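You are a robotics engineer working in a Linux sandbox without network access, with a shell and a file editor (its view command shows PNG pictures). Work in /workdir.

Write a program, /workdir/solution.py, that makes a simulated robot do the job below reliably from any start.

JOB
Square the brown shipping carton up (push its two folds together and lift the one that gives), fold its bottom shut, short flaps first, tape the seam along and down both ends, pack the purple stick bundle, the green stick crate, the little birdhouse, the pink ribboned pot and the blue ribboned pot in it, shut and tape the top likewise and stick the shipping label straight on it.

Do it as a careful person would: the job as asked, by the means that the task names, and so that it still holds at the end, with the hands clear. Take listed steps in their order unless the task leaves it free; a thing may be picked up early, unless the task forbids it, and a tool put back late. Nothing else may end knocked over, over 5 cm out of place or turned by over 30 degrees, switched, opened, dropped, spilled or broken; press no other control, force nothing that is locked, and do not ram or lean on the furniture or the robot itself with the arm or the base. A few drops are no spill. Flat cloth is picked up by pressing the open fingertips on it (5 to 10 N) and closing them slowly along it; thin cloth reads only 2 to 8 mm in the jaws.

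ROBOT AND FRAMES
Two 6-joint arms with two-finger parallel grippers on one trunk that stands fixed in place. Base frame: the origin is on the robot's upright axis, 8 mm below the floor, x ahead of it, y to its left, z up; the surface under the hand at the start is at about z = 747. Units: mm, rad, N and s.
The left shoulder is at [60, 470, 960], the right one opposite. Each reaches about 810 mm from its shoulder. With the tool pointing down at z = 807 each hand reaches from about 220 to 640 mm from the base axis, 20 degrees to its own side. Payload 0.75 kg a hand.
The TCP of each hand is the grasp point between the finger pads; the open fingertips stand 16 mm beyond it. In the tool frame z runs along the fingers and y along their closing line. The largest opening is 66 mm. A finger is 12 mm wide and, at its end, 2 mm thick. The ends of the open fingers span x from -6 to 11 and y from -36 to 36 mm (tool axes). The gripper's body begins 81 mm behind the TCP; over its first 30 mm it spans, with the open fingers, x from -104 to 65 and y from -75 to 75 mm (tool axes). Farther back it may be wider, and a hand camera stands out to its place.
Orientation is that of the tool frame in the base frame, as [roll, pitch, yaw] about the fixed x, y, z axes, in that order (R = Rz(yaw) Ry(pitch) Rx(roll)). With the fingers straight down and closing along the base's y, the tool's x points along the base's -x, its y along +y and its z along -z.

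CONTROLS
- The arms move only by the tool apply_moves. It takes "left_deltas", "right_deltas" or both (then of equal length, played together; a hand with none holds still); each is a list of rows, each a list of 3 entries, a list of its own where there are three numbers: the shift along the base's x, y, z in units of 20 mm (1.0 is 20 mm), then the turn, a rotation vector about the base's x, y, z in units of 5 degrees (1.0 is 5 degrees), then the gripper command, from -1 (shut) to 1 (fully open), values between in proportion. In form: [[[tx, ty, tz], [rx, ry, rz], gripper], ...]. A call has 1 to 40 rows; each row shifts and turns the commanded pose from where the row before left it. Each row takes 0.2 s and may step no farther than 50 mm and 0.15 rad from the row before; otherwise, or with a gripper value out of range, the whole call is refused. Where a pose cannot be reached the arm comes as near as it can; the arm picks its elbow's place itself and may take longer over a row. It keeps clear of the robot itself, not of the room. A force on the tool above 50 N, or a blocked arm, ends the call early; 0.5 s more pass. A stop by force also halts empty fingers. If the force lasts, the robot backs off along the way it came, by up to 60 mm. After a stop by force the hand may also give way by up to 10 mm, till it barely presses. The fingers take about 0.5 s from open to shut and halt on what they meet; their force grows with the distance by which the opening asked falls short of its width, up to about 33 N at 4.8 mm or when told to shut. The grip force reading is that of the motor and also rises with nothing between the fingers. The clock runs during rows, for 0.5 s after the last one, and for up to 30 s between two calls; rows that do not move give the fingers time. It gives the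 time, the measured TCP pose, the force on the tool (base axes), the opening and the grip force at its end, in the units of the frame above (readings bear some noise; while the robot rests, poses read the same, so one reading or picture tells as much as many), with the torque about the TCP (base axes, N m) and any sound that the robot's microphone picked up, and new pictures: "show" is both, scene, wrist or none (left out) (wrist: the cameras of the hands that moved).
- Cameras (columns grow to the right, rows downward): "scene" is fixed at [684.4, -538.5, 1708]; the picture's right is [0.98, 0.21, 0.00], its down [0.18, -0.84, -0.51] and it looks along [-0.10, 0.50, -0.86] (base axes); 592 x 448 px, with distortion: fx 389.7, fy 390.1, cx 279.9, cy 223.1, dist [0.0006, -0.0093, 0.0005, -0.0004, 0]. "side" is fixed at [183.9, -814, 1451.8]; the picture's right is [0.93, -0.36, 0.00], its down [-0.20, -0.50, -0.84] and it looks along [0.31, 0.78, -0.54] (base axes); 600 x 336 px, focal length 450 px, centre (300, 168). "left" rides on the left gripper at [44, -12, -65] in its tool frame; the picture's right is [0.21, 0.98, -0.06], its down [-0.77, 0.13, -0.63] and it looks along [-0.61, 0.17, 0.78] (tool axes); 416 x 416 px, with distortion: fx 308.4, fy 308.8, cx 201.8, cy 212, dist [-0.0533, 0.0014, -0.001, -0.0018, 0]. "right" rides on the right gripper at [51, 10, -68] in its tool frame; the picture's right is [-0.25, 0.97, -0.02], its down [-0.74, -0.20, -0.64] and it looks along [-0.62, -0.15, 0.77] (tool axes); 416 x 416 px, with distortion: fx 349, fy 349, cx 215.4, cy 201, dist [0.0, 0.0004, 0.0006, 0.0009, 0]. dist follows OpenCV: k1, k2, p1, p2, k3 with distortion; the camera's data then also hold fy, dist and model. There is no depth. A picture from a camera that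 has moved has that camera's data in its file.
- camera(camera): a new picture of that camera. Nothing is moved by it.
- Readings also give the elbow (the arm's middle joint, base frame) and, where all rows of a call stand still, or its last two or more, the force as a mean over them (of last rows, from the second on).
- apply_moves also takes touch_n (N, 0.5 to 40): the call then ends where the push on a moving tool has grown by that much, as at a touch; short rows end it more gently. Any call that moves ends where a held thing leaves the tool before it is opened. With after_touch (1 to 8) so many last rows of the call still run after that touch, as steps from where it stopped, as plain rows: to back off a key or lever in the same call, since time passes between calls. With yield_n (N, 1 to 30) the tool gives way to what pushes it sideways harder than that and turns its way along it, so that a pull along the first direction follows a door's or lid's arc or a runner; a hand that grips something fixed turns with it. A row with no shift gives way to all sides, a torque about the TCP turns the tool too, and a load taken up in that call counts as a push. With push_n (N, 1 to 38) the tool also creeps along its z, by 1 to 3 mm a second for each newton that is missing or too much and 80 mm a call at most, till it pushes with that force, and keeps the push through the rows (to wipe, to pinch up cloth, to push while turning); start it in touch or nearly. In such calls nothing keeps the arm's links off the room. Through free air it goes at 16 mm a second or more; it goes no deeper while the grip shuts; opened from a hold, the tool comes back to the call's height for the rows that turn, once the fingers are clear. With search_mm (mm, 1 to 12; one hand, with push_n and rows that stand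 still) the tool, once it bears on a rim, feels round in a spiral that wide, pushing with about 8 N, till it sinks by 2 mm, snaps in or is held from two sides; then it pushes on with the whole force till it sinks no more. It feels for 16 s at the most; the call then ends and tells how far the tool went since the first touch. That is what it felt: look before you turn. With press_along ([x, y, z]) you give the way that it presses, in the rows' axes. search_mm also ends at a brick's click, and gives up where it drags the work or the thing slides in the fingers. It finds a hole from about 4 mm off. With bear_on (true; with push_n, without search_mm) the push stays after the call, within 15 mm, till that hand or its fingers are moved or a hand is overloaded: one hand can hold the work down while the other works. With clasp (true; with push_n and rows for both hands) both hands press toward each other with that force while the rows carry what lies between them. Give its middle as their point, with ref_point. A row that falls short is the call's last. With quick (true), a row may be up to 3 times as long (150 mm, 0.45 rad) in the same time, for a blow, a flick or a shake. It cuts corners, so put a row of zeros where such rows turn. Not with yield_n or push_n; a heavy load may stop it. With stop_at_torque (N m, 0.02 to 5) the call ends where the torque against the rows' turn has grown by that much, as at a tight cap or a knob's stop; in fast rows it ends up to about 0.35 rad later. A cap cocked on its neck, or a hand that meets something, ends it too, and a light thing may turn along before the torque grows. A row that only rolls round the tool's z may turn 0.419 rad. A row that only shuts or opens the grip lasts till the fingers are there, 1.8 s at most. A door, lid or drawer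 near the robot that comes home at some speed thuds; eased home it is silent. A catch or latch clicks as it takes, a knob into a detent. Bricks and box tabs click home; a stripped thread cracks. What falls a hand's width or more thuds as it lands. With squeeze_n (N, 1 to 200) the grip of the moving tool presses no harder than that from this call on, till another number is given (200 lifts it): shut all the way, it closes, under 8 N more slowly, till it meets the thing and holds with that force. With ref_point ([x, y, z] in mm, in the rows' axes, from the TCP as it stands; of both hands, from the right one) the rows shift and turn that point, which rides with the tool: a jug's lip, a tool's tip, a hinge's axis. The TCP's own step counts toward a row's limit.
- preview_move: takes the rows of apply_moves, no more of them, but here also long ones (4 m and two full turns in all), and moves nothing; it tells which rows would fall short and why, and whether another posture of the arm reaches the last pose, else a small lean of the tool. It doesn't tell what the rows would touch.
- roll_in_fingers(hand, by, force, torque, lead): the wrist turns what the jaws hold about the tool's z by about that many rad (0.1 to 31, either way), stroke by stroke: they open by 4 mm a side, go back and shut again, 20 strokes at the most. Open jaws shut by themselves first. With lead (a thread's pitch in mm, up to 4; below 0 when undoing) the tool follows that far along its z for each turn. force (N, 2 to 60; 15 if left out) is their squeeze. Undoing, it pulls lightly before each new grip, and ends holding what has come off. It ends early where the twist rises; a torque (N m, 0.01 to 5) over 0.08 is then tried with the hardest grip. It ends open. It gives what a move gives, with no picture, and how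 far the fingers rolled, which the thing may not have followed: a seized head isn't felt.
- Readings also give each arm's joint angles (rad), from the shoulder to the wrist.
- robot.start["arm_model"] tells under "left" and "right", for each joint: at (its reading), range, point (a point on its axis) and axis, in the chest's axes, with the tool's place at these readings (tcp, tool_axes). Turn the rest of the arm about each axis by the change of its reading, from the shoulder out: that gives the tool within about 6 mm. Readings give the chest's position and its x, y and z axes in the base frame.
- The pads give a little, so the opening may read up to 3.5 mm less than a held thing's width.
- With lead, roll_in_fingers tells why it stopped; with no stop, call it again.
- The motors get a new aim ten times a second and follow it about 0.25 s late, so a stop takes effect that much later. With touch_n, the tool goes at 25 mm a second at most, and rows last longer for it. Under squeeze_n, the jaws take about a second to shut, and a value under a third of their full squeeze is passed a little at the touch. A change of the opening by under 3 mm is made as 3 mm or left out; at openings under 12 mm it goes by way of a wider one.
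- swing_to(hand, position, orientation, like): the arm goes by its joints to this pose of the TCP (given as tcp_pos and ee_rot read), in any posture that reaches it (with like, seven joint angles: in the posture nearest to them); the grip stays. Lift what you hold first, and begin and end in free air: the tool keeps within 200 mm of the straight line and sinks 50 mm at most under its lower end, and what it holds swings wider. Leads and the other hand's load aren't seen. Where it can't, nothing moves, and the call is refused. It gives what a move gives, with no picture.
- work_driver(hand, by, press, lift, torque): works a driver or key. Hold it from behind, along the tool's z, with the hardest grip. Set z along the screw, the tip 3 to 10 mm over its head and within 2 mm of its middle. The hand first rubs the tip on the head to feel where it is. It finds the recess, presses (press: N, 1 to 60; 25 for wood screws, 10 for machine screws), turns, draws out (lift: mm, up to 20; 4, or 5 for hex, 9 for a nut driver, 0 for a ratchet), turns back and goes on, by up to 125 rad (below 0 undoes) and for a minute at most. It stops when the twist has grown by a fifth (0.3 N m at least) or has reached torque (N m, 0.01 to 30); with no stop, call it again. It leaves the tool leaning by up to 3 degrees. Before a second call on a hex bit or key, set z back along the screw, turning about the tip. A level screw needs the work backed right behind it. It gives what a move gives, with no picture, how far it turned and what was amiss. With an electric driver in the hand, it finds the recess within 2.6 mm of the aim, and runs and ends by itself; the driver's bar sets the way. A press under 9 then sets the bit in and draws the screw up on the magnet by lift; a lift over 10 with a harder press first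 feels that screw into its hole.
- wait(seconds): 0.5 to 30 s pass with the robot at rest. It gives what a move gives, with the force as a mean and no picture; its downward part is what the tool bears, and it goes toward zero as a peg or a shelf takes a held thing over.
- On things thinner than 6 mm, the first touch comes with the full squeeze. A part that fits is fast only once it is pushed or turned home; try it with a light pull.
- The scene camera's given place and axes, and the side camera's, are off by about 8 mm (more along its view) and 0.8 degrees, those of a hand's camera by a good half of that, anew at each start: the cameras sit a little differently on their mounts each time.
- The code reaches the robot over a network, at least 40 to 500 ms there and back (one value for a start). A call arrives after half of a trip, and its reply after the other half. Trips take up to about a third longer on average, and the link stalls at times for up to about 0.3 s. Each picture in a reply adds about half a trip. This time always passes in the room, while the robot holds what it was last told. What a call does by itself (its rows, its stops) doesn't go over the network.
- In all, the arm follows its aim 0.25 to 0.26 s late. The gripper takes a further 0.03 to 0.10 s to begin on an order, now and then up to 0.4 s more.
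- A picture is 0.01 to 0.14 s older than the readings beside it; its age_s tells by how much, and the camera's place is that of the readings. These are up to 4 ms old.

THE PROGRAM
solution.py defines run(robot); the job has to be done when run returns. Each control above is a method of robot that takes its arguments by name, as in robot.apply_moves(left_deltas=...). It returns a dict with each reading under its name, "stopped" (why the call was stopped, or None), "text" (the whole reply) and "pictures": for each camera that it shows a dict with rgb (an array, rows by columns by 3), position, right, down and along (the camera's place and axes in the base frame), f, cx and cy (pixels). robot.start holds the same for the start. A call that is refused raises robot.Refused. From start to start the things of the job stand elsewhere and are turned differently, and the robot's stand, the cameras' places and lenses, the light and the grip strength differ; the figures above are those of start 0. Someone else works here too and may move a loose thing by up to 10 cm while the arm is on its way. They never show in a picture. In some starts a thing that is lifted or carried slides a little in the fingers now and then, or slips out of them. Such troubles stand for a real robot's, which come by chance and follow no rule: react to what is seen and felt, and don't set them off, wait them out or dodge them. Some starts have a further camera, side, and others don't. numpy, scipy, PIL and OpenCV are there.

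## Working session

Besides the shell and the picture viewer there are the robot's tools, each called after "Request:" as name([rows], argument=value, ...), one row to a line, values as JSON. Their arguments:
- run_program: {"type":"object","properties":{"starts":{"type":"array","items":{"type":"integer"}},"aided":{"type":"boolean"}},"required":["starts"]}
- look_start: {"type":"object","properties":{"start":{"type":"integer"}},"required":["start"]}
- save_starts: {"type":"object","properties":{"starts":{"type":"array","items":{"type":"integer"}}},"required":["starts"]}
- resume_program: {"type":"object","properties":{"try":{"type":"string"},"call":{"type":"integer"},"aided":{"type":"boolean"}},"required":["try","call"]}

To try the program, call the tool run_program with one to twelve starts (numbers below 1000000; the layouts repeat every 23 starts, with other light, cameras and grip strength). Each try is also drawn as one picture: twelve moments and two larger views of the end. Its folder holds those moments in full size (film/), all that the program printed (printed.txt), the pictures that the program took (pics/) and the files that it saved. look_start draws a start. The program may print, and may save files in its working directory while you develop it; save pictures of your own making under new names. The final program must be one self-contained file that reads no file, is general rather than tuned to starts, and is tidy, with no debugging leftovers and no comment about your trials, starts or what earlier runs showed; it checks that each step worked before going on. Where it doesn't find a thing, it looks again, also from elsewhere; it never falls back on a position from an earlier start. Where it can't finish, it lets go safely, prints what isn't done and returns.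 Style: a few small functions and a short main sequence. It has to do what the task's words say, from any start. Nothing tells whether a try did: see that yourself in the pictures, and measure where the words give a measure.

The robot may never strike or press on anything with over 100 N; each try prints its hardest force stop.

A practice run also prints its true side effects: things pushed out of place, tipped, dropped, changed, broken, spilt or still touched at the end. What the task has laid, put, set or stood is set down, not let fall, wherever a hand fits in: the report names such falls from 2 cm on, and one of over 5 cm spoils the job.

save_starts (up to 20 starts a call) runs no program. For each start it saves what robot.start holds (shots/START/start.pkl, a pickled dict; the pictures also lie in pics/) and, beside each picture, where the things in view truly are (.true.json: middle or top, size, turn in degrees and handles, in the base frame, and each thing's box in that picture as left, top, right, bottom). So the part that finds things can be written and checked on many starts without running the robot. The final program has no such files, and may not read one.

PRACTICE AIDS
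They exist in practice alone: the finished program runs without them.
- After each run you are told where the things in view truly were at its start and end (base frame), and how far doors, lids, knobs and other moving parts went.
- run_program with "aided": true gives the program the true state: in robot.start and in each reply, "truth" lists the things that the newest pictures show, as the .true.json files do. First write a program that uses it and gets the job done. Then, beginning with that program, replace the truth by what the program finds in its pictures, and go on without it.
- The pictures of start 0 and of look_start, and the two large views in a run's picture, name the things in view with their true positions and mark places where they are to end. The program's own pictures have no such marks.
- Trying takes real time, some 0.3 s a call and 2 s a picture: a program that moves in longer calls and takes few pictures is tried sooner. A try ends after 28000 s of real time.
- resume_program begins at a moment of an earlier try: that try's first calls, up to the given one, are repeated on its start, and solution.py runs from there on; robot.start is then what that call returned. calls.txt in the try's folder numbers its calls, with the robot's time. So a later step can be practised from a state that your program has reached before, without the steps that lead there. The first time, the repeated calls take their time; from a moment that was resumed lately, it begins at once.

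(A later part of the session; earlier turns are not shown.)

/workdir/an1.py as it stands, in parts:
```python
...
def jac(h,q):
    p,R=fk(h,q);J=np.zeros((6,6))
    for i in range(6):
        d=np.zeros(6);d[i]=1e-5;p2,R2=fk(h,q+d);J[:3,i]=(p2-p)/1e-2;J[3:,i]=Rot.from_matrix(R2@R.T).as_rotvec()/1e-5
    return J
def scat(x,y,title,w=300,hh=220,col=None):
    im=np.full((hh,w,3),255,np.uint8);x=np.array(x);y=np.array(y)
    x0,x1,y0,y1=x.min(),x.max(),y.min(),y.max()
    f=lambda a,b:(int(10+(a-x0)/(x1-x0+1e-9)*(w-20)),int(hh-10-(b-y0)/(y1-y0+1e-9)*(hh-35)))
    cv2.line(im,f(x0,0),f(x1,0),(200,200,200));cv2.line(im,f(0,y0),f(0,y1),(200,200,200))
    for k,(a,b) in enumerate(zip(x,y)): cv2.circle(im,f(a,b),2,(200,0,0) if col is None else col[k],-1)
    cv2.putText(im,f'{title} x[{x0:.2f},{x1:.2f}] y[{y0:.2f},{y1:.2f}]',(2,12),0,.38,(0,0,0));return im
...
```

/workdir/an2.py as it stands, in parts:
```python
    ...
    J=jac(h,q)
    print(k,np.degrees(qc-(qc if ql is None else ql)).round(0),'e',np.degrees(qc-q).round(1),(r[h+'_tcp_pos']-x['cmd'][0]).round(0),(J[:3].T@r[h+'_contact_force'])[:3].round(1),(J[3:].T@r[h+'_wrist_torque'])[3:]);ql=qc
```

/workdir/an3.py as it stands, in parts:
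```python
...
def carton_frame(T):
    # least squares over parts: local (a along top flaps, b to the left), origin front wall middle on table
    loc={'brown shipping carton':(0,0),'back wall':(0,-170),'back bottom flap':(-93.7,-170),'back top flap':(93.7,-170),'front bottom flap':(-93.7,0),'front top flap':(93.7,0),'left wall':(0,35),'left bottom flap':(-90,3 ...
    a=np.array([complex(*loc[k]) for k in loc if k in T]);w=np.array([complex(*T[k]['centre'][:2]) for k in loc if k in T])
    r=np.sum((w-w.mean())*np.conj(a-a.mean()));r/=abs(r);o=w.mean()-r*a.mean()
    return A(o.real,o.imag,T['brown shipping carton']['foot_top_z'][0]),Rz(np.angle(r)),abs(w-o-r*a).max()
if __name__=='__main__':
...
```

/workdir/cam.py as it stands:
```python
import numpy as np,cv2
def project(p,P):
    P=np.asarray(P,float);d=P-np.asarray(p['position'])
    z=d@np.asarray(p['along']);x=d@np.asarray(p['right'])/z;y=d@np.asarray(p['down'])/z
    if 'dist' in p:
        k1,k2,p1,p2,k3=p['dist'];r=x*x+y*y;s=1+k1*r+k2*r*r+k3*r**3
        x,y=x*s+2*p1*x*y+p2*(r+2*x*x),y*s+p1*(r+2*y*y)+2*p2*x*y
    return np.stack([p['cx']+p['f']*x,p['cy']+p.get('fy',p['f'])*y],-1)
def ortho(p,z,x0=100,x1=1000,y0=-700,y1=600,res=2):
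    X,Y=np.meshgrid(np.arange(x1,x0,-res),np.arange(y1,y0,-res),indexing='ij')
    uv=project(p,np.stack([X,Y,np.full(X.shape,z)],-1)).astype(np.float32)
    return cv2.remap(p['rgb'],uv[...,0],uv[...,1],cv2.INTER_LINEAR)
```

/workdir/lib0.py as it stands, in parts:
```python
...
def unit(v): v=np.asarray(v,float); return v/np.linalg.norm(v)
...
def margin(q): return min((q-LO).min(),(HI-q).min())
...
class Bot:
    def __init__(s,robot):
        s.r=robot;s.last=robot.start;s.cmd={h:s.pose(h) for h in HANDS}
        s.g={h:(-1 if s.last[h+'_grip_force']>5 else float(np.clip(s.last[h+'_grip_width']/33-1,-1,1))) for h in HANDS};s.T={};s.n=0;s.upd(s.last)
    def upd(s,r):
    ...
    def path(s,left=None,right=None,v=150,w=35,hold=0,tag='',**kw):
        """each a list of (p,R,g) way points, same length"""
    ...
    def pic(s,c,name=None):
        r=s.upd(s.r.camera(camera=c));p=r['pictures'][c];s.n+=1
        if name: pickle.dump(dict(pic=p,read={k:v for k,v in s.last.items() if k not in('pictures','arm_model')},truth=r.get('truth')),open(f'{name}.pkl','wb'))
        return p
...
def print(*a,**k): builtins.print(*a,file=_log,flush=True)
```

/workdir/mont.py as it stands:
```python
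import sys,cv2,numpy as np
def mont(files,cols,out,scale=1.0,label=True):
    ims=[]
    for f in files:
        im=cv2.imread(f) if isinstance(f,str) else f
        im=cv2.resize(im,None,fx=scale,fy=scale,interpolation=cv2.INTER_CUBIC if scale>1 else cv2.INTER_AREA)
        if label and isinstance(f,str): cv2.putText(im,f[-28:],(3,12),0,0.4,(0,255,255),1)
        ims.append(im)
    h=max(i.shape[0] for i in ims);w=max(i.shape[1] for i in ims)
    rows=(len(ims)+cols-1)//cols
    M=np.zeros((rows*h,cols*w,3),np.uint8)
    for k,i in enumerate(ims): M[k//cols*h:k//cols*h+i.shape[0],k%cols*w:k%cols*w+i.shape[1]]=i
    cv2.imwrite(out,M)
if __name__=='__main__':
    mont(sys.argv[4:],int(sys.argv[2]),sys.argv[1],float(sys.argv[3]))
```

View /workdir/tmp/a.png

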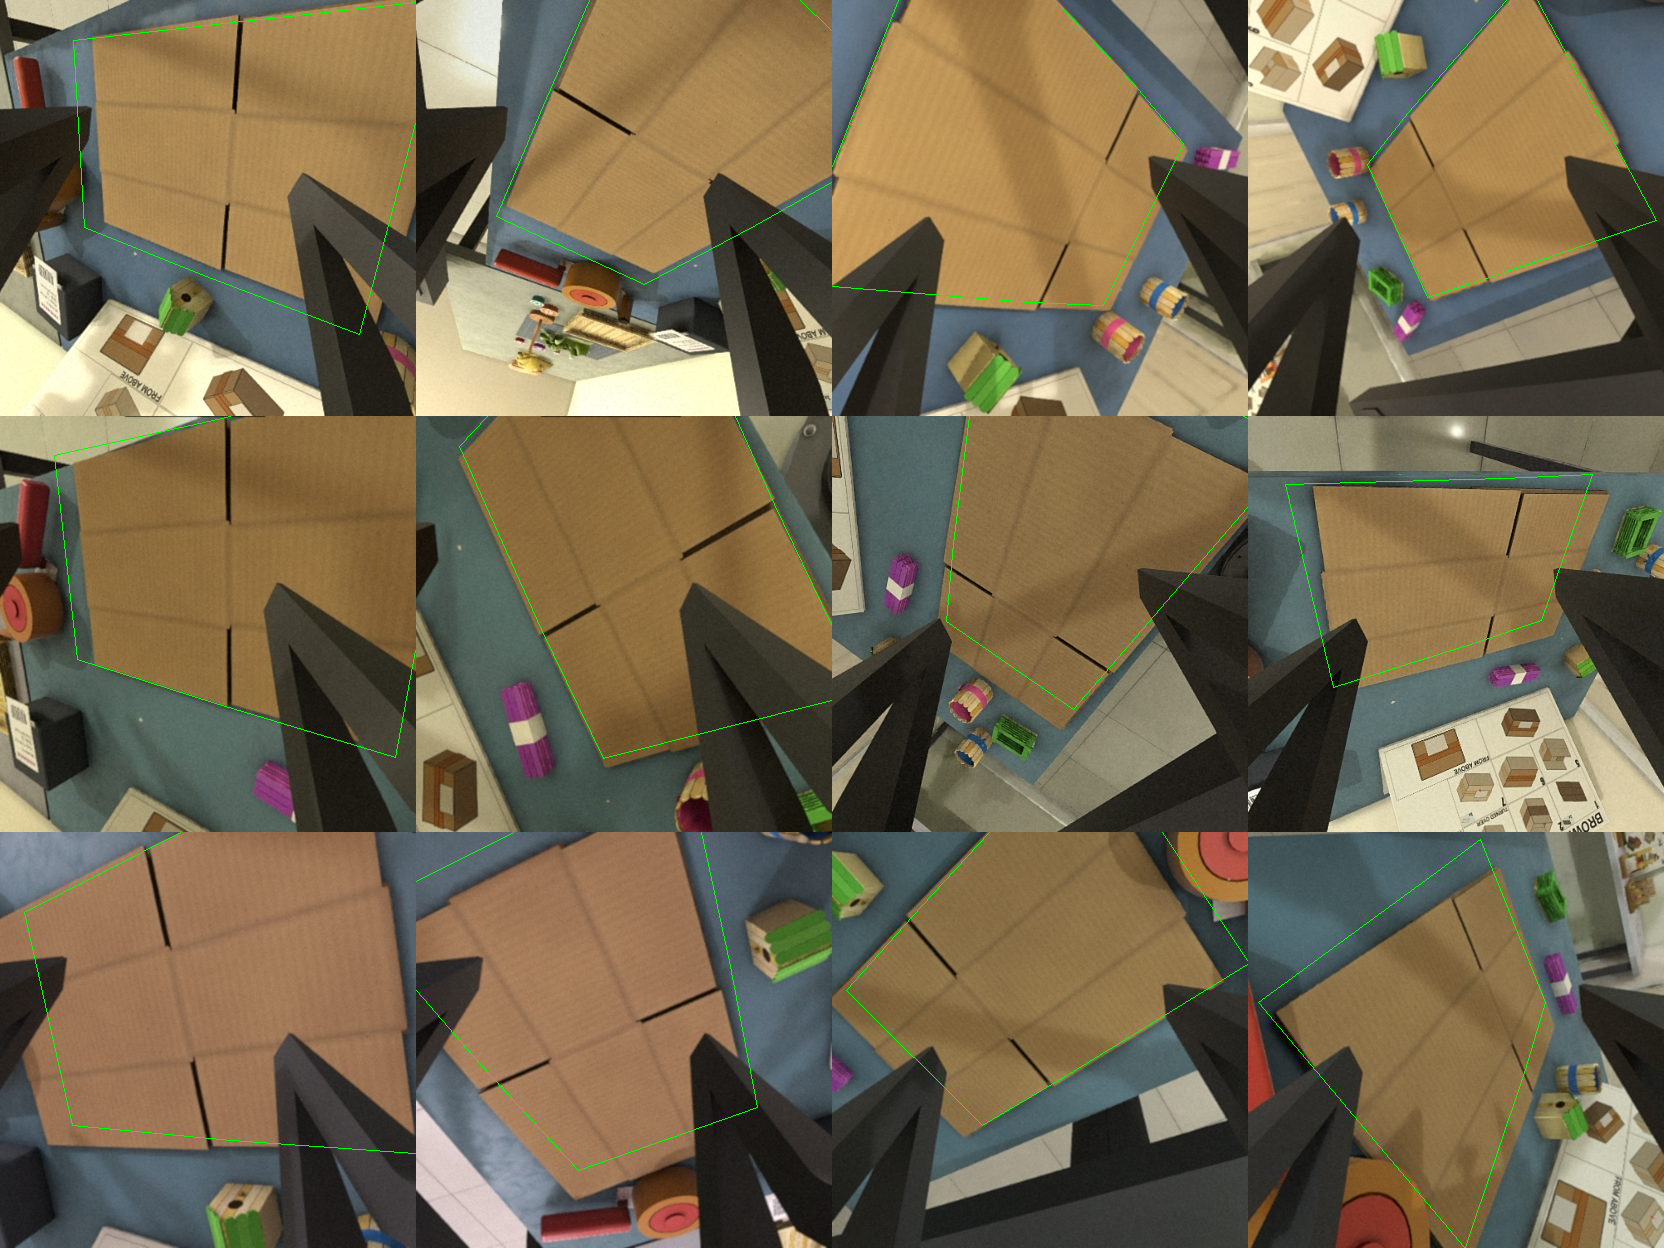

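```bash
cd /workdir; cat > an4.py <<'E'
from an3 import *
from scipy.optimize import least_squares
from scipy import ndimage as ndi
def ztop(b): return np.interp(b,[-50,120],[13.4,7.4])
def segs(W=136.,Ws=133.,H=50.5,Hs=47.5,e=3.5,f=2.):
    S=[]  # p0,p1,outward normal or None
    for s in(1,-1):
        S+=[((s*W,-285),(s*W,-56),(s,0),'L'),((s*Ws,-44),(s*Ws,115),(s,0),'S')]
        S+=[((s*56,120-f),(s*128,120-f),(0,1),'fl'),((s*56,-290+f),(s*130,-290+f),(0,-1),'fr')]
        S+=[((s*56,-50),(s*128,-50),None,'slit'),((s*H,-280),(s*H,-60),None,'H'),((s*Hs,-40),(s*Hs,110),None,'Hs')]
    S+=[((-44,120+e),(44,120+e),(0,1),'el'),((-44,-290-e),(44,-290-e),(0,-1),'er')]
    P=[];N=[];K=[];Nm=[]
    for a,b,n,nm in S:
        a=np.array(a,float);b=np.array(b,float);m=int(np.linalg.norm(b-a)/6);d=unit(b-a)
        for t in np.linspace(0,1,m):
            p=a+(b-a)*t;P.append((*p,ztop(p[1])));N.append((*(n or (d[1],-d[0])),0));K.append(n is not None);Nm.append(nm)
    return np.array(P),np.array(N,float),np.array(K),np.array(Nm)
def moved(pic,x):
    R=Rot.from_rotvec(x[:3]).as_matrix();p=dict(pic)
    for k in('right','down','along'): p[k]=R@pic[k]
    p['position']=pic['position']+x[3:6];return p
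def samp(im,uv): return ndi.map_coordinates(im,[uv[...,1]-.5,uv[...,0]-.5],order=1,cval=np.nan)
def fit(pic,O,R,model):
    rgb=pic['rgb'].astype(np.float32);L=np.log(cv2.GaussianBlur(rgb,(0,0),1)+8);ch=np.stack([L[...,0]-L[...,1],L[...,1]-L[...,2]],-1)
    g=np.array([(a,b,10) for a in np.linspace(-90,90,9) for b in np.linspace(-240,70,12)])@R.T+O;uv=project(pic,g)
    c=np.stack([samp(ch[...,i],uv) for i in(0,1)],-1);c=np.median(c[np.nan_to_num(c.sum(1))>.35],0)
    M=(np.linalg.norm(ch-c,axis=-1)<.16).astype(np.float32);blue=(ch.sum(-1)<-.12).astype(np.float32)
    P,N,K,Nm=model;Pw=P@R.T+O;Nw=N@R.T
    G=np.array([(a,b,10) for a in np.linspace(-165,165,34) for b in np.linspace(-325,155,49)]);ins=(abs(G[:,0])<135)&(abs(G[:,1]+85)<205);G=G@R.T+O
    x=np.zeros(6)
    for sg in(12,4):
        Mb=cv2.GaussianBlur(M,(0,0),sg);Bb=cv2.GaussianBlur(blue,(0,0),sg)
        def f(x):
            uv=project(moved(pic,x),G);return np.r_[np.nan_to_num(np.where(ins,samp(Bb,uv),samp(Mb,uv))),x[3:]/10]
        x=least_squares(f,x,x_scale=[.01]*3+[3]*3,diff_step=None,max_nfev=30).x
    Rr=cv2.GaussianBlur(rgb[...,0],(0,0),.7)
    for rad in(10,5,3,3):
        p=moved(pic,x);uv=project(p,Pw);tv=project(p,Pw+np.cross(Z,Nw))-uv;tv/=np.linalg.norm(tv,axis=1)[:,None];n=np.stack([tv[:,1],-tv[:,0]],1);n*=np.sign(((project(p,Pw+Nw)-uv)*n).sum(1))[:,None]
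        t=np.arange(-rad,rad+.01,.2);at=lambda im,o:np.mean([samp(im,uv[:,None]+n[:,None]*(t+o)[None,:,None]+tv[:,None]*k) for k in(-2,0,2)],0)
        e=(at(Rr,-.7)-at(Rr,.7))*(at(M,-4)>.5)*(at(blue,5)>.5);l=((at(Rr,-2.5)+at(Rr,2.5))/2-at(Rr,0))*(at(M,-7)>.5)*(at(M,7)>.5)
        sc=np.nan_to_num(np.where(K[:,None],e,l));i=sc.argmax(1);ok=(sc.max(1)>3)&(i>0)&(i<len(t)-1)
        ok&=~(K&(((p['position']-Pw)*Nw).sum(1)>40))
        q=uv+n*t[i][:,None]
        f=lambda x:np.r_[((project(moved(pic,x),Pw)-q)*n).sum(1)[ok],x[3:]/100]
        r=least_squares(f,x,loss='cauchy',f_scale=rad/6,x_scale=[.01]*3+[3]*3);x=r.x
    return dict(x=x,idx=np.where(ok)[0],q=q[ok],n=n[ok],res=r.fun[:-3],sd=np.sqrt(np.diag(np.linalg.inv(r.jac.T@r.jac)))*.5)
if __name__=='__main__':
  model=segs();ims=[];OUT={}
  for s in(19,5,3):
    d=pickle.load(open(f'runs/005_start{s}/id.pkl','rb'));O,R,e=carton_frame(d['T']);OUT[s]=dict(O=O,R=R,F=[])
    a,b=np.meshgrid(np.arange(160,-160,-.5),np.arange(145,-315,-.5),indexing='ij');G=np.stack([a,b,ztop(b)],-1)@R.T+O
    for x in d['P']:
        f=fit(x['pic'],O,R,model);f.update(h=x['h'],r=x['r'],cmd=x['cmd'],pic={k:v for k,v in x['pic'].items() if k!='rgb'});OUT[s]['F'].append(f)
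        if s==19 and len(OUT[s]['F'])%3==0: print(x['h'],np.degrees(f['x'][:3]),f['x'][3:],len(f['res']),np.median(abs(f['res'])).round(2),f['sd'][3:])
        if np.median(abs(f['res']))<.4 and s==19:
            uv=project(moved(x['pic'],f['x']),G).astype(np.float32)-.5;ims.append(cv2.remap(x['pic']['rgb'],uv[...,0],uv[...,1],cv2.INTER_LINEAR))
  pickle.dump(OUT,open('tmp/fits.pkl','wb'))
  S=np.zeros(ims[0].shape);W=np.zeros(ims[0].shape[:2])
  for i in ims: w=i.max(-1)>65;S+=i*w[...,None];W+=w
  cv2.imwrite('tmp/a.png',(S/np.maximum(W,1)[...,None])[...,::-1]);print(len(ims))
E
time python3 an4.py
```

```text
left [-2.93 -1.26 -0.04] [-0.18  0.06  0.42] 249 0.39 [0.51 0.37 0.48]
left [-1.98  1.12 -1.93] [ 0.98  0.14 -1.91] 278 0.31 [0.81 0.53 0.58]
left [-1.16 -1.38  1.02] [7.12 2.8  5.31] 313 0.21 [0.88 0.69 0.71]
left [-0.63  2.94 -2.21] [3.89 0.26 1.03] 319 0.21 [0.83 0.92 0.62]
left [-2.27 -0.17 -1.07] [ 0.99 -1.03 -0.67] 237 0.21 [0.59 0.37 0.52]
left [-2.35 -1.67  0.25] [ 1.09 -0.89 -1.19] 238 0.21 [0.46 0.31 0.56]
left [-1.16 -1.85  0.69] [5.09 1.41 1.09] 216 0.2 [0.91 0.65 0.92]
left [-2.4   0.32 -0.75] [ 3.6  -2.95  5.06] 243 0.23 [0.68 0.57 0.36]
right [-0.52  0.98  0.12] [ 0.75 -1.81 -5.98] 256 0.4 [0.43 0.53 0.37]
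right [-0.4   0.61 -0.6 ] [ 4.1  -0.88 -4.09] 289 0.21 [0.56 0.54 0.28]
right [-0.2   1.3   0.38] [ 2.66 -4.94 -2.3 ] 321 0.22 [0.83 0.74 0.62]
right [-0.24  0.72  0.22] [ 1.08 -0.37 -4.28] 229 0.2 [0.24 0.51 0.44]
right [ 0.09  0.4  -0.62] [ 6.74  0.85 -1.19] 285 0.2 [0.63 0.71 0.46]
right [ 0.04  0.53 -0.84] [ 5.03 -3.74 -3.86] 304 0.38 [0.87 0.57 0.44]
right [ 0.19 -0.09 -1.16] [ 3.71 -2.84 -2.17] 241 0.37 [0.74 0.58 0.38]
right [-0.94  0.81 -0.09] [-0.28 -1.09 -5.56] 263 0.21 [0.38 0.49 0.4 ]
48[ WARN:0@29.538] global loadsave.cpp:1063 imwrite_ Unsupported depth image for selected encoder is fallbacked to CV_8U.

real	0m29.800s
user	0m48.621s
sys	0m0.670s
```

View /workdir/tmp/a.png

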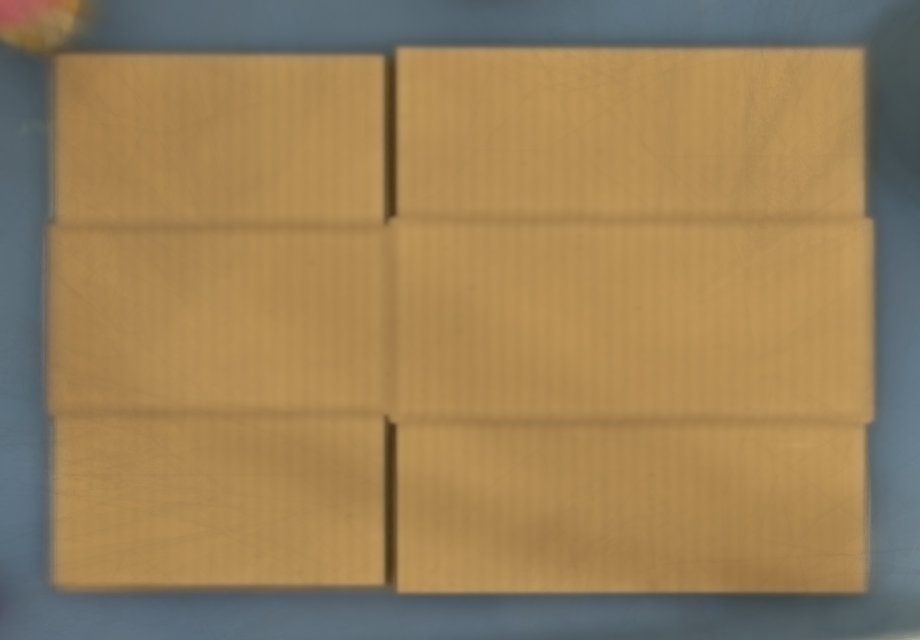

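```bash
cd /workdir; sed -i 's/W=136.,Ws=133.,H=50.5,Hs=47.5,e=3.5,f=2./W=136.,Ws=132.7,H=50.5,Hs=47.,e=0.8,f=3./' an4.py; python3 an4.py >/dev/null 2>&1; cat > an5.py <<'E'
from an4 import *
def grav(h,q):
    # joint torques of gravity, rough masses
    R=Rz(q[0]);s=SH[h];e=s+R@Ry(q[1]+OFF)@Z*L1;R2=R@Ry(q[1]+q[2]);w=e+R2@Z*L2;R3=R2@Rz(q[3]);R5=R3@Ry(q[4])@Rz(q[5])
    m=[(.8,s+(e-s)*.7),(.32,e+(w-e)*.35),(.42,e+(w-e)*.84),(.12,w+R5@Z*45),(.55,w+R5@A(-12,0,100))]
    t=lambda o,ax,k:sum(np.cross(p-o,-Z*mm*9.81e-3)@ax for mm,p in m[k:])
    return A(0,t(s,R@Y,0),t(e,R@Y,1),t(w,R2@Z,3),t(w,R3@Y,3),t(w,R5@Z,4))
if __name__=='__main__':
  P=segs()[0];OUT=pickle.load(open('tmp/fits.pkl','rb'))
  for s,o in OUT.items():
    Pw=P@o['R'].T+o['O']
    for h in HANDS:
        F=[f for f in o['F'] if f['h']==h and np.median(abs(f['res']))<.4 and len(f['res'])>120]
        for f in F:
            r=f['r'];f['qq']=q6(h,r[h+'_joint angles']);f['p']=A(*r[h+'_tcp_pos']);f['R']=Rot.from_euler('xyz',r[h+'_ee_rot']).as_matrix();c=f['pic']
            f['Rc']=f['R'].T@np.stack([c['right'],c['down'],c['along']],1);f['tc']=f['R'].T@(c['position']-f['p']);f['g']=grav(h,f['qq']);f['J']=jac(h,f['qq'])
        def cam(f,x):
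            dq=np.radians(x[:6]+x[12:18]*f['g']+x[18:24]*np.tanh(f['g']/.03));d=f['J']@dq
            R=Rot.from_rotvec(d[3:]).as_matrix()@f['R'];p=f['p']+d[:3]*1e3;C=R@Rot.from_rotvec(np.radians(x[6:9])).as_matrix()@f['Rc'];t=p+R@(f['tc']+x[9:12])
            B=Rot.from_rotvec(np.radians(x[24:27])).as_matrix();t=SH[h]+B@(t-SH[h])+x[27:30];C=B@C
            return dict(f['pic'],position=t,right=C[:,0],down=C[:,1],along=C[:,2],f=f['pic']['f']*(1+x[30]/100),fy=f['pic']['fy']*(1+x[30]/100))
        print(s,h,len(F),'own',np.median(abs(np.concatenate([f['res'] for f in F]))).round(2),'mount sd',np.std([f['tc'] for f in F],0))
        for nm,idx in dict(mount=np.r_[6:12],off=np.r_[0:5,6:12],flex=np.r_[0:5,6:12,13:17],back=np.r_[0:5,6:12,13:17,21:24],base=np.r_[0:5,6:12,13:17,21:24,24:26,27:31]).items():
            def res(y):
                x=np.zeros(31);x[idx]=y
                return np.concatenate([((project(cam(f,x),Pw[f['idx']])-f['q'])*f['n']).sum(1) for f in F]+[y*.1])
            r=least_squares(res,np.zeros(len(idx)),loss='soft_l1');print('  ',nm,np.median(abs(r.fun)).round(2),r.x.round(1) if nm in('flex','base') else '')
E
time python3 an5.py
```

```text
19 left 24 own 0.2 mount sd [0.15 0.16 0.16]
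   mount 2.41 
   off 0.35 
   flex 0.29 [ 0.3 -0.6  0.3 -1.8 -1.   0.2 -0.1  2.2  0.9  0.4  0.1  0.1  0.   0.4  0.1]
   back 0.28 
   base 0.23 [ 0.4 -0.6  0.  -1.8 -1.   0.1 -0.   2.4  1.2  0.1 -0.6  0.   0.   0.1 -0.   0.  -0.  -0.1 -0.   0.5 -0.7  1.2  0.2  0.4]
19 right 24 own 0.2 mount sd [0.15 0.17 0.18]
   mount 1.31 
   off 0.31 
   flex 0.29 [ 0.2  0.4 -0.8 -0.8  1.1 -0.2 -0.3  1.1  0.7 -2.7  4.9 -0.   0.   0.1  0. ]
   back 0.29 
   base 0.24 [ 0.2  0.1 -0.7 -0.8  1.1 -0.  -0.2  1.1  1.1 -1.8  3.3  0.   0.1  0.2  0.1  0.  -0.   0.   0.3  0.2  1.9  0.  -1.3  0.3]
5 left 15 own 0.21 mount sd [0.12 0.12 0.13]
   mount 3.49 
   off 0.36 
   flex 0.32 [ 1.1  0.5 -0.5 -2.2  1.  -0.2  1.1  3.5 -7.6 10.5  6.5 -0.   0.  -0.5 -0.5]
   back 0.31 
   base 0.29 [ 0.7  0.4 -0.3 -2.2  0.9 -0.1  1.   3.2 -3.6  8.7  2.  -0.   0.  -0.1 -0.2  0.   0.  -0.1 -0.4  0.2  4.3  2.1  1.7  1.5]
5 right 24 own 0.2 mount sd [0.14 0.13 0.15]
   mount 4.31 
   off 0.62 
   flex 0.4 [-0.5  1.9 -0.9 -1.6  3.5 -0.   0.4 -1.  -6.  -1.   1.4 -0.1 -0.1 -0.6 -0.4]
   back 0.4 
   base 0.25 [ 0.2 -0.2  0.1 -1.5  3.4 -0.2  0.2 -0.4 -4.2 -0.2 -0.3  0.   0.  -0.1 -0.1  0.1  0.   0.1 -0.2  0.2 11.7  3.3  0.4 -0.1]
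3 left 24 own 0.21 mount sd [0.12 0.18 0.18]
   mount 6.19 
   off 0.69 
   flex 0.44 [-0.8  1.8 -0.7  3.8  1.9 -0.2  0.8 -1.  -0.3 -2.4 -2.5 -0.1 -0.2 -0.5 -0.2]
   back 0.44 
   base 0.3 [-1.1  0.1  0.1  3.7  1.7 -0.   0.7 -1.3  2.  -2.9 -4.9  0.  -0.  -0.   0.   0.  -0.  -0.1  0.2 -0.1  7.4 -3.1  0.4  0.5]
3 right 24 own 0.2 mount sd [0.12 0.16 0.19]
   mount 9.0 
   off 0.52 
   flex 0.36 [ 0.8  1.3 -0.8 -3.2  1.2 -0.1 -0.2 -1.6 -1.8 -2.   1.5 -0.1 -0.  -0.6 -0.4]
   back 0.36 
   base 0.25 [ 1.   0.4 -0.1 -3.1  1.1 -0.3 -0.3 -1.4 -0.4 -2.5  0.8  0.  -0.   0.2  0.1 -0.  -0.  -0.  -0.  -0.2  4.9  2.   1.9  0.2]
real	0m11.756s
user	0m22.790s
sys	0m0.161s
```

```bash
cd /workdir; cat > an6.py <<'E'
from an5 import *
ims=[];ALL=[]
for s in (19,5,3):
    d=pickle.load(open(f'runs/005_start{s}/id.pkl','rb'))
    for h in HANDS:
        rows=[];ql=None
        for x in d['D']:
            if x['h']!=h or not ik(h,*x['cmd']): continue
            q=q6(h,x['r'][h+'_joint angles']);qc=ik(h,*x['cmd'])[0]
            if ql is not None and abs(qc-q).max()<.08: rows.append((np.degrees(qc-q),np.degrees(q-ql),grav(h,q),q))
            ql=q
        E,DQ,G,Q=np.array(rows).transpose(1,0,2);o=[];ALL+=rows
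        for j in range(6):
            m=abs(DQ[:,j])>1.5;sg=np.sign(DQ[m,j]);M=np.stack([sg*0+1,sg]+([G[m,j],sg*abs(G[m,j])] if j in(1,2) else []),1)
            c=np.linalg.lstsq(M,E[m,j])[0];o.append(f'{c} {np.std(E[m,j]-M@c):.2f}')
        print(s,h,len(E),*o)
E,DQ,G,Q=np.array(ALL).transpose(1,0,2)
for j in range(6):
    m=abs(DQ[:,j])>1.5;col=[(200,0,0) if x>0 else (0,0,220) for x in DQ[m,j]];ims.append(scat(G[m,j] if j else Q[m,j],E[m,j],f'e/g {j}',400,260,col))
mont(ims,3,'tmp/a.png')
E
python3 an6.py
```

```text
19 left 119 [-0.12  0.26] 0.16 [-0.23  0.65 -0.2   0.05] 0.56 [-0.6   1.37  0.17 -0.22] 0.41 [-0.08  0.37] 0.29 [-0.13  0.39] 0.27 [-0.14  0.26] 0.27
19 right 119 [0.26 0.23] 0.22 [ 0.15  0.75 -0.19  0.08] 0.50 [ 2.01  0.64 -0.86 -0.03] 0.62 [0.09 0.37] 0.40 [0.13 0.32] 0.40 [0.2  0.17] 0.41
5 left 97 [-0.06  0.01] 0.50 [-0.12  0.64 -0.19  0.02] 0.85 [-4.26  0.63  1.29 -0.04] 1.05 [-0.25  0.4 ] 0.40 [-0.52  0.28] 0.90 [0.1  0.22] 0.54
5 right 119 [-0.02  0.19] 0.25 [-0.28  0.61 -0.16  0.07] 0.61 [-0.4   0.52  0.03  0.01] 0.59 [0.14 0.32] 0.25 [-0.05  0.36] 0.37 [-0.22  0.39] 0.36
3 left 119 [-0.05  0.27] 0.24 [-1.04  0.67 -0.13  0.05] 0.47 [ 1.31 -0.48 -0.3   0.29] 0.59 [-0.19  0.36] 0.35 [-0.07  0.35] 0.33 [-0.1   0.31] 0.34
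3 right 119 [-0.09  0.26] 0.17 [-0.73  0.52 -0.13  0.1 ] 0.38 [ 0.22  0.39 -0.22  0.05] 0.41 [0.12 0.26] 0.30 [0.4 0.3] 0.35 [0.01 0.36] 0.33
```

View /workdir/tmp/a.png

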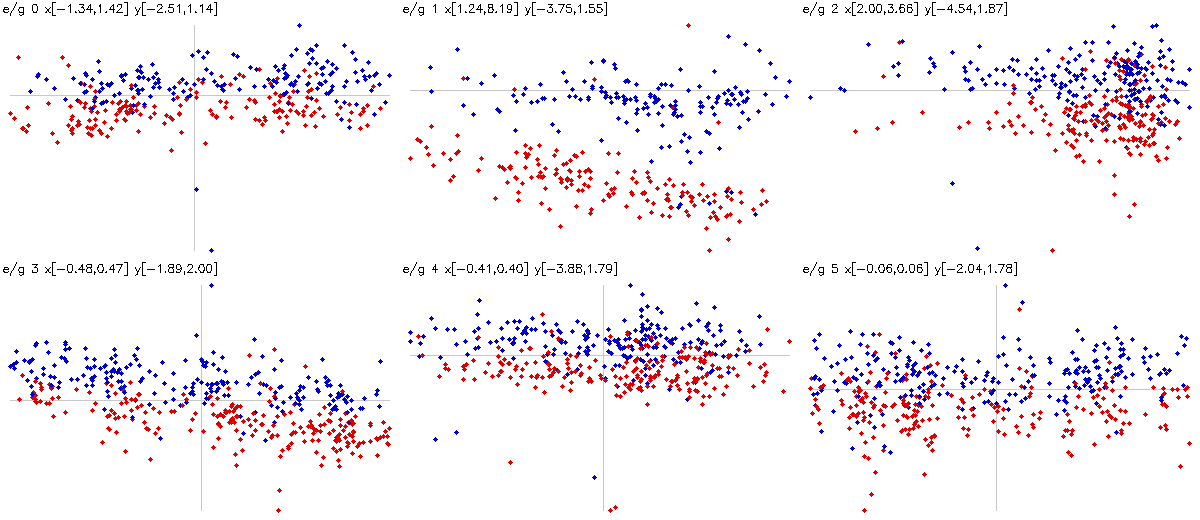

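```bash
cd /workdir; cat > an7.py <<'E'
from an5 import *
RUN=[]
for s in (19,5,3):
    d=pickle.load(open(f'runs/005_start{s}/id.pkl','rb'))
    for h in HANDS:
        rows=[];ql=None
        for x in d['D']:
            if x['h']!=h: continue
            if not ik(h,*x['cmd']): break
            q=q6(h,x['r'][h+'_joint angles']);qc=ik(h,*x['cmd'])[0]
            if margin(qc)<.03: break
            if ql is not None: rows.append((np.degrees(qc-q),np.degrees(q-ql),grav(h,q),q,np.linalg.inv(jac(h,q))))
            ql=q
        RUN.append((s,h,rows))
OFFS={(19,'left'):[.4,-.6,0,-1.8,-1,2.4],(19,'right'):[.2,.1,-.7,-.8,1.1,1.1],(5,'left'):[.7,.4,-.3,-2.2,.9,3.2],(5,'right'):[.2,-.2,.1,-1.5,3.4,-.4],(3,'left'):[-1.1,.1,.1,3.7,1.7,-1.3],(3,'right'):[1,.4,-.1,-3.1,1.1,-1.4]}
for mode in(0,1):
  print('mode',mode)
  for s,h,rows in RUN:
    M=[];y=[];jj=[]
    for e,dq,g,q,Ji in rows:
        if mode: # command acts on true pose
            qo=np.radians(OFFS[s,h]);c=fk(h,q+np.radians(e));qc=ik(h,*c)[0];e=np.degrees(qc-q-qo)
        for j in range(6):
            if abs(dq[j])<1: continue
            m=np.zeros(26);m[j]=np.sign(dq[j]);m[6+j]=g[j];m[12:18]=np.degrees(Ji[j]*np.r_[[1e-3]*3,[.01745]*3])
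            if j in(1,2): m[17+j]=np.sign(dq[j])*g[j]*(j==1)
            if mode: m[20+j]=1
            M.append(m);y.append(e[j]);jj.append(j)
    M,y,jj=map(np.array,(M,y,jj));r=least_squares(lambda x:np.r_[M@x-y,x*.02],np.zeros(26),loss='soft_l1',f_scale=.2)
    print(s,h,len(rows),r.x[:6],r.x[7:11],r.x[12:19].round(1),r.x[20:].round(1),'res',np.array([np.median(abs(r.fun[:-26][jj==j])) for j in range(6)]))
E
python3 an7.py
```

```text
mode 0
19 left 119 [0.24 0.7  0.68 0.3  0.4  0.27] [-0.22 -0.06 -0.96 -0.52] [-0.7 -0.1 -0.   0.1 -0.2 -0.   0.1] [0. 0. 0. 0. 0. 0.] res [0.11 0.13 0.2  0.14 0.17 0.17]
19 right 119 [0.25 0.75 0.53 0.3  0.26 0.25] [-0.18 -0.11 -1.32 -0.1 ] [ 0.1  2.   1.2  0.1 -0.  -0.1  0.1] [0. 0. 0. 0. 0. 0.] res [0.15 0.26 0.45 0.16 0.25 0.21]
5 left 85 [0.18 0.6  0.63 0.3  0.32 0.33] [-0.23 -0.11 -0.9  -0.63] [-0.1  0.7 -2.   0.  -0.  -0.1  0.1] [0. 0. 0. 0. 0. 0.] res [0.13 0.15 0.19 0.14 0.18 0.16]
5 right 119 [0.18 0.73 0.51 0.28 0.35 0.38] [-0.24 -0.05 -0.8  -0.26] [ 0.1  0.7 -0.5 -0.   0.1  0.1  0.1] [0. 0. 0. 0. 0. 0.] res [0.14 0.24 0.29 0.12 0.23 0.25]
3 left 119 [0.26 0.9  0.49 0.28 0.34 0.27] [-0.25  0.1   0.12 -0.34] [-0.6 -0.8  3.2 -0.5 -0.2  0.1  0. ] [0. 0. 0. 0. 0. 0.] res [0.15 0.37 0.43 0.15 0.21 0.18]
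3 right 119 [0.23 0.6  0.55 0.23 0.28 0.32] [-0.2  -0.11 -0.82 -0.23] [-0.7 -0.7  3.3  0.1 -0.1  0.1  0.1] [0. 0. 0. 0. 0. 0.] res [0.08 0.15 0.28 0.13 0.22 0.15]
mode 1
19 left 119 [0.25 0.67 0.68 0.31 0.4  0.28] [-0.17 -0.16 -0.74 -0.36] [-0.1 -0.   0.3  0.1 -0.3 -0.2  0.1] [-0.4  0.3  0.5  1.6  1.  -2.7] res [0.11 0.1  0.17 0.14 0.14 0.16]
19 right 119 [0.25 0.77 0.53 0.3  0.27 0.24] [-0.16 -0.57 -1.58 -0.29] [ 2.2 -0.5 -0.9 -0.1  0.3 -0.7  0.1] [ 0.3 -0.4  2.1  0.7 -1.1 -1.3] res [0.16 0.25 0.37 0.15 0.23 0.23]
5 left 85 [0.16 0.58 0.64 0.3  0.32 0.32] [-0.2  -0.09 -0.72 -0.42] [ 1.6  1.9 -1.4 -0.  -0.1  0.2  0.1] [-1.  -0.6  0.3  2.2 -0.9 -3.3] res [0.11 0.13 0.22 0.13 0.16 0.17]
5 right 119 [0.18 0.69 0.52 0.29 0.34 0.38] [-0.15  0.09 -1.33 -0.65] [-0.9  0.9 -1.9 -0.2  0.4  0.2  0.1] [-0.3 -0.4 -0.6  1.4 -3.5  0.2] res [0.12 0.14 0.28 0.13 0.24 0.18]
3 left 119 [0.27 0.66 0.49 0.28 0.34 0.26] [-0.09  0.08  0.08 -0.52] [-1.1 -1.5  2.6 -0.4 -0.1  0.1  0. ] [ 1.2 -1.1 -0.  -3.7 -1.7  1.4] res [0.14 0.33 0.41 0.15 0.19 0.18]
3 right 119 [0.23 0.51 0.56 0.23 0.3  0.31] [-0.15  0.01 -1.19 -0.33] [-1.8  0.3  2.3  0.   0.   0.4  0.1] [-1.2 -0.7 -0.4  3.  -1.1  1.5] res [0.09 0.12 0.22 0.12 0.23 0.14]
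```

```bash
cd /workdir; mkdir -p src; cat > src/a_arm.py <<'E'
import cv2
import numpy as np
from scipy import ndimage
from scipy.optimize import least_squares
from scipy.spatial.transform import Rotation

X, Y, Z = np.eye(3)


class Trouble(Exception):
    """A step could not be done."""


# ---------------------------------------------------------------- geometry

def vec(*values):
    return np.array(values, float)


def unit(v):
    return np.asarray(v, float) / np.linalg.norm(v)


def spin(rotvec):
    return cv2.Rodrigues(np.asarray(rotvec, float))[0]


def turn(axis, degrees):
    return spin(unit(axis) * np.radians(degrees))


def rotvec(matrix):
    return Rotation.from_matrix(matrix).as_rotvec()


def axes(z, x=None, y=None):
    """The rotation with this z axis whose x (or y) axis is nearest to the given one."""
    z = unit(z)
    x = unit(np.cross(y, z) if x is None else x - z * (x @ z))
    return np.stack([x, np.cross(z, x), z], 1)


class Pose:
    """A rigid frame; `pose @ other` chains frames and `pose(points)` maps points."""

    def __init__(self, p=(0, 0, 0), R=np.eye(3)):
        self.p, self.R = np.array(p, float), np.array(R, float)

    def __matmul__(self, other):
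        return Pose(self(other.p), self.R @ other.R)

    def __call__(self, points):
        return np.asarray(points, float) @ self.R.T + self.p

    def __add__(self, shift):
        return Pose(self.p + shift, self.R)

    @property
    def inv(self):
        return Pose(-self.p @ self.R, self.R.T)

    @property
    def yaw(self):
        return np.degrees(np.arctan2(self.R[1, 0], self.R[0, 0]))

    def toward(self, other, part):
        return Pose(self.p + (other.p - self.p) * part, spin(rotvec(other.R @ self.R.T) * part) @ self.R)


def placed(point, at, R):
    """The frame with rotation R whose own `point` lies `at` the given place."""
    return Pose(at - R @ point, R)


# ---------------------------------------------------------------- arms

UPPER_ARM, FOREARM, HAND, ELBOW_CRANK = 305.9, 300.0, 199.7, 0.1974
JOINT_MIN = vec(-3.054, -1.815, 0.21, -3.054, -1.832, -3.054)
JOINT_MAX = vec(3.054, 1.221, 3.106, 3.054, 2.199, 3.054)
JOINT_FRICTION = np.radians([0.24, 0.7, 0.55, 0.28, 0.33, 0.3])
JOINT_SAG = np.radians([0, 0.22, 0.1, 0.9, 0.4, 0])
OPEN = 66.0


def forward(q):
    """The tool's pose and the elbow's place, from the shoulder."""
    waist = spin(Z * q[0])
    elbow = waist @ spin(Y * (q[1] + ELBOW_CRANK))[:, 2] * UPPER_ARM
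    forearm = waist @ spin(Y * (q[1] + q[2]))
    R = forearm @ spin(Z * q[3]) @ spin(Y * q[4]) @ spin(Z * q[5])
    return Pose(elbow + forearm[:, 2] * FOREARM + R[:, 2] * HAND, R), elbow


def inverse(pose):
    """The joint angles for a tool pose from the shoulder, with the wrist bent either way."""
    wrist = pose.p - pose.R[:, 2] * HAND
    bend = np.arccos(np.clip((wrist @ wrist - UPPER_ARM ** 2 - FOREARM ** 2) / (2 * UPPER_ARM * FOREARM), -1, 1))
    lift = np.arctan2(np.hypot(*wrist[:2]), wrist[2])
    lift -= np.arctan2(FOREARM * np.sin(bend), UPPER_ARM + FOREARM * np.cos(bend))
    waist = np.arctan2(wrist[1], wrist[0])
    M = (spin(Z * waist) @ spin(Y * (lift + bend))).T @ pose.R
    return [vec(waist, lift - ELBOW_CRANK, bend + ELBOW_CRANK, np.arctan2(s * M[1, 2], s * M[0, 2]),
                s * np.arccos(np.clip(M[2, 2], -1, 1)), np.arctan2(s * M[2, 1], -s * M[2, 0])) for s in (1, -1)]


def joint_margin(q):
    return min((q - JOINT_MIN).min(), (JOINT_MAX - q).min())


def gravity_torque(q, load=0.0, load_at=(0, 0, 0)):
    """N m on each joint from the arm's own weight and a load (kg) in the hand."""
    tool, elbow = forward(q)
    wrist = tool.p - tool.R[:, 2] * HAND
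    mass = vec(0.8, 0.74, 0.67, load)
    where = np.array([elbow * 0.7, elbow + (wrist - elbow) * 0.63, tool((-10, 0, -110)), tool(load_at)])
    across, along = spin(Z * q[0])[:, 1], unit(wrist - elbow)
    joints = [(Z * 0, Z, 0), (Z * 0, across, 0), (elbow, across, 1), (wrist, along, 2),
              (wrist, spin(along * q[3]) @ across, 2), (wrist, tool.R[:, 2], 2)]
    levers = [(mass[k:] @ (where[k:] - point), axis) for point, axis, k in joints]
    return 9.81e-3 * np.array([lever[0] * axis[1] - lever[1] * axis[0] for lever, axis in levers])


class Arm:
    """One arm: its calibration, its aim, and the lead that its soft joints need."""

    def __init__(self, name, reply):
        self.name, self.side = name, 1 if name == "left" else -1
        self.signs = vec(-self.side, 1, 1, -self.side, 1, -self.side)
        self.mount = vec(60, 470 * self.side, 960)
        self.offsets, self.shift = np.zeros(6), np.zeros(3)
        self.load = (0.0, (0, 0, 0))
        self.read(reply)
        self.grip = self.width
        self.restart()

    def read(self, reply):
        self.motors = np.array(reply[self.name + "_joint angles"])[[0, 1, 3, 4, 5, 6]] * self.signs
        self.told = Pose(reply[self.name + "_tcp_pos"],
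                         Rotation.from_euler("xyz", reply[self.name + "_ee_rot"]).as_matrix())
        self.width = reply[self.name + "_grip_width"]

    def restart(self):
        """Takes the measured pose as the aim."""
        self.aim, self.command = self.motors.copy(), self.told
        self.drag, self.trim = np.zeros(6), np.zeros(6)

    def pose_at(self, motors):
        return forward(motors + self.offsets)[0] + (self.mount + self.shift)

    @property
    def pose(self):
        return self.pose_at(self.motors)

    @property
    def goal(self):
        return self.pose_at(self.aim)

    def postures(self, pose):
        return [q - self.offsets for q in inverse(pose + -(self.mount + self.shift))]

    def solve(self, pose, near):
        turns = [q + 2 * np.pi * np.round((near - q) / (2 * np.pi)) for q in self.postures(pose)]
        return min(turns, key=lambda q: np.abs(q - near).sum())

    def rows_to(self, q, grip):
        """The shift and turn of the command that bring the motors to q, against friction and gravity."""
        step = q - self.aim
        self.drag += (np.sign(step) - self.drag) * (1 - np.exp(-np.abs(step) / 0.005))
        torque = gravity_torque(q, *self.load)
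        friction = JOINT_FRICTION + np.radians(0.08) * abs(torque[1]) * vec(0, 1, 0, 0, 0, 0)
        lead = self.drag * friction - JOINT_SAG * torque + self.trim
        command = forward(np.clip(q + lead, JOINT_MIN + 0.02, JOINT_MAX - 0.02))[0] + self.mount
        shift, twist = command.p - self.command.p, rotvec(command.R @ self.command.R.T)
        self.aim, self.command, self.grip = q, command, grip
        return [(shift / 20).tolist(), (np.degrees(twist) / 5).tolist(), float(np.clip(2 * grip / OPEN - 1, -1, 1))]


class Rig:
    """The robot with both arms, moved in true poses."""

    def __init__(self, robot):
        self.robot = robot
        self.left, self.right = self.arms = Arm("left", robot.start), Arm("right", robot.start)

    def note(self, reply):
        self.reply = reply
        for arm in self.arms:
            arm.read(reply)
        return reply

    def play(self, tracks):
        """Runs lists of (joint angles, opening), one entry a row, for one arm or both."""
        count = len(next(iter(tracks.values())))
        for first in range(0, count, 40):
            rows = {arm.name + "_deltas": [arm.rows_to(*entry) for entry in track[first:first + 40]]
                    for arm, track in tracks.items()}
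            stopped = self.note(self.robot.apply_moves(**rows))["stopped"]
            if stopped:
                for arm in tracks:
                    arm.restart()
                return stopped
        return None

    def move(self, ways, speed=150, rate=35):
        """Leads each arm through its list of poses or openings, in step with the other."""
        tracks = {arm: [(arm.aim, arm.grip)] for arm in ways}
        for stage in zip(*ways.values()):
            legs = {}
            for arm, target in zip(ways, stage):
                q, grip = tracks[arm][-1]
                start = arm.pose_at(q)
                legs[arm] = (start, target, grip) if isinstance(target, Pose) else (start, start, target)
            seconds = max(max(np.linalg.norm(b.p - a.p) / speed, np.degrees(np.linalg.norm(rotvec(b.R @ a.R.T))) / rate)
                          for a, b, _ in legs.values())
            count = max(1, int(np.ceil(seconds / 0.2 - 0.01)))
            for arm, (a, b, grip) in legs.items():
                for k in range(count):
                    q = arm.solve(a.toward(b, (k + 1) / count), tracks[arm][-1][0])
                    if joint_margin(q) < -0.03:
                        raise Trouble(f"the {arm.name} arm cannot reach {np.round(b.p)} {q}")
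                    tracks[arm].append((q, grip))
        return self.play(self.smooth(tracks))

    @staticmethod
    def smooth(tracks, most=0.11):
        """Splits the rows in which a joint would turn too far."""
        out = {arm: [] for arm in tracks}
        for k in range(1, len(next(iter(tracks.values())))):
            parts = int(max(np.abs(t[k][0] - t[k - 1][0]).max() for t in tracks.values()) / (2 * most)) + 1
            for arm, t in tracks.items():
                out[arm] += [(t[k - 1][0] + (t[k][0] - t[k - 1][0]) * (i + 1) / parts, t[k][1]) for i in range(parts)]
        return out

    def go(self, arm, *way, **pace):
        return self.move({arm: way}, **pace)

    def settle(self, *arms, within=1.5):
        """In free air, trims the commands until the hands are at their aims."""
        for _ in range(4):
            off = [arm for arm in arms if np.linalg.norm(arm.pose.p - arm.goal.p) > within]
            if not off:
                return
            tracks = {}
            for arm in off:
                tracks[arm] = [(arm.aim, arm.grip)]
                miss = arm.aim - arm.motors
                arm.trim += 0.8 * miss
                arm.drag = np.where(np.abs(miss) > 0.003, np.sign(miss), arm.drag)
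            self.play(tracks)

    def swing(self, arm, q):
        pose = forward(q)[0] + arm.mount
        self.note(self.robot.swing_to(hand=arm.name, position=pose.p.tolist(),
                                      orientation=Rotation.from_matrix(pose.R).as_euler("xyz").tolist(),
                                      like=np.insert(q * arm.signs, 2, 0).tolist()))
        arm.restart()
        arm.command = pose
E
cat > dev.py <<'E'
"""practice helpers: loads src/*.py into one namespace, adds logging and truth"""
import sys,glob,pickle,builtins,time,traceback
for _f in sorted(glob.glob('/workdir/src/*.py')): exec(compile(open(_f).read(),_f,'exec'))
np.set_printoptions(precision=1,suppress=True,linewidth=200)
_log=None
def log(*a):
    global _log
    if _log is None: _log=open('log.txt','w')
    builtins.print(*a,file=_log,flush=True)
DOWN=axes(-Z,-X)
T={}
class Spy:
    def __init__(s,robot): s._r=robot;s.start=robot.start;s.Refused=robot.Refused;s.n=0;s.upd(robot.start);s.last=robot.start
    def upd(s,r):
        for x in r.get('truth') or []: T[x['name'].replace('brown shipping carton ','').replace('brown shipping ','')]=dict(x,n=s.n)
    def __getattr__(s,k):
        def f(**kw):
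            r=getattr(s._r,k)(**kw);s.n+=1;s.upd(r)
            if 'clock' in r: s.last=r
            if r.get('stopped'): log('!! STOP call',s.n,r['stopped'][:200])
            for l in r['text'].split('\n'):
                if any(w in l.lower() for w in('sound','heard','thud','click','micro')): log('  ~',s.n,l[:150])
            if k=='camera': pickle.dump(dict(pic=r['pictures'][kw['camera']],read={a:b for a,b in s.last.items() if a not in('pictures','arm_model','truth')},T=dict(T)),open(f"c{s.n:03d}_{kw['camera']}.pkl",'wb'))
            return r
        return f
def short(k): return ''.join(w[0] for w in k.split())
def state(rig,tag='',*pics):
    for p in pics: rig.robot.camera(camera=p)
    c=T.get('carton',{});n=rig.robot.n
    log('##',n,tag,[int(x) for x in c.get('centre',[])],c.get('yaw'),c.get('tilt'),'' if c.get('n')==n else '?',' '.join(f"{short(k)}={v['now']:.0f}{'' if v['n']==n else '?'}" for k,v in sorted(T.items(),key=lambda kv:kv[0].split()[1:]+kv[0].split()) if 'now' in v))
def rep(rig,tag='',*arms):
    for a in arms or rig.arms:
        log('  ',rig.robot.n,tag,a.name,a.pose.p,'err',a.pose.p-a.goal.p,'dq',np.degrees(a.motors-a.aim),'w',a.width,'F',rig.robot.last[a.name+'_contact_force'])
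CAL={(19,'left'):([.4,-.6,0,-1.8,-1,2.2],[-.7,1.2,.2]),(19,'right'):([.2,.4,-.7,-.8,1.1,1.],[1.9,0,-1.3]),(5,'left'):([.7,.4,-.3,-2.2,.9,3],[4.3,2.1,1.7]),(5,'right'):([.2,0,.1,-1.5,3.4,-.4],[11.7,3.3,.4]),(3,'left'):([-1.1,.1,.1,3.7,1.7,-1.2],[7.4,-3.1,.4]),(3,'right'):([1,.2,-.1,-3.1,1.1,-1.3],[4.9,2,1.9])}
def setup(robot,s=None):
    rig=Rig(Spy(robot))
    for a in rig.arms:
        if s is not None: a.offsets=np.radians(CAL[s,a.name][0]);a.shift=vec(*CAL[s,a.name][1])
        if robot.start[a.name+'_grip_force']>15: a.grip=0
    return rig
E
cat > solution.py <<'E'
import sys; sys.path.insert(0,'/workdir')
from dev import *
def run(robot):
    rig=setup(robot,19);L,R=rig.arms;c=T['carton'];zt=c['foot_top_z'][0]
    u=-turn(Z,c['yaw'])@X;O=vec(*c['centre'][:2],zt)
    Ap=O+u*121;B=O-u*120;C=B-u*171
    RL=axes(-Z-u*.3,y=u);RR=axes(-Z+u*.55,y=u)
    tipL=vec(0,33,16);tipR=vec(0,-33,16)
    pl=placed(tipL,Ap+u*12,RL);pr=placed(tipR,C-u*12,RR)
    rig.move({L:[pl+Z*120,pl+Z*25],R:[pr+Z*120,pr+Z*25]});rep(rig,'above');rig.settle(L,R);rep(rig,'settled')
    rig.move({L:[pl+Z*1],R:[pr+Z*1]},speed=30);rep(rig,'down')
    for d in(8,16,24):
        rig.move({L:[pl+(Z-u*d)],R:[pr+(Z+u*d)]},speed=30);rep(rig,'push');state(rig)
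    state(rig,'','left','right','side')
    for a in (3,6,10,15,20,30,40,50,60,70,80,90):
        t=np.radians(a);rig.go(R,placed(tipR,B-u*8+Z+158*(-u*np.cos(t)+Z*np.sin(t)),RR),speed=40);rep(rig,a,R);state(rig,a,*(['side'] if a%30==0 or a==10 else []))
    rig.go(R,R.goal+(-u*50),R.goal+(-u*120+Z*30),speed=40);state(rig,'rel','side')
    rig.robot.wait(seconds=10);state(rig,'10s','scene')
E
```

```text
(no output)
```

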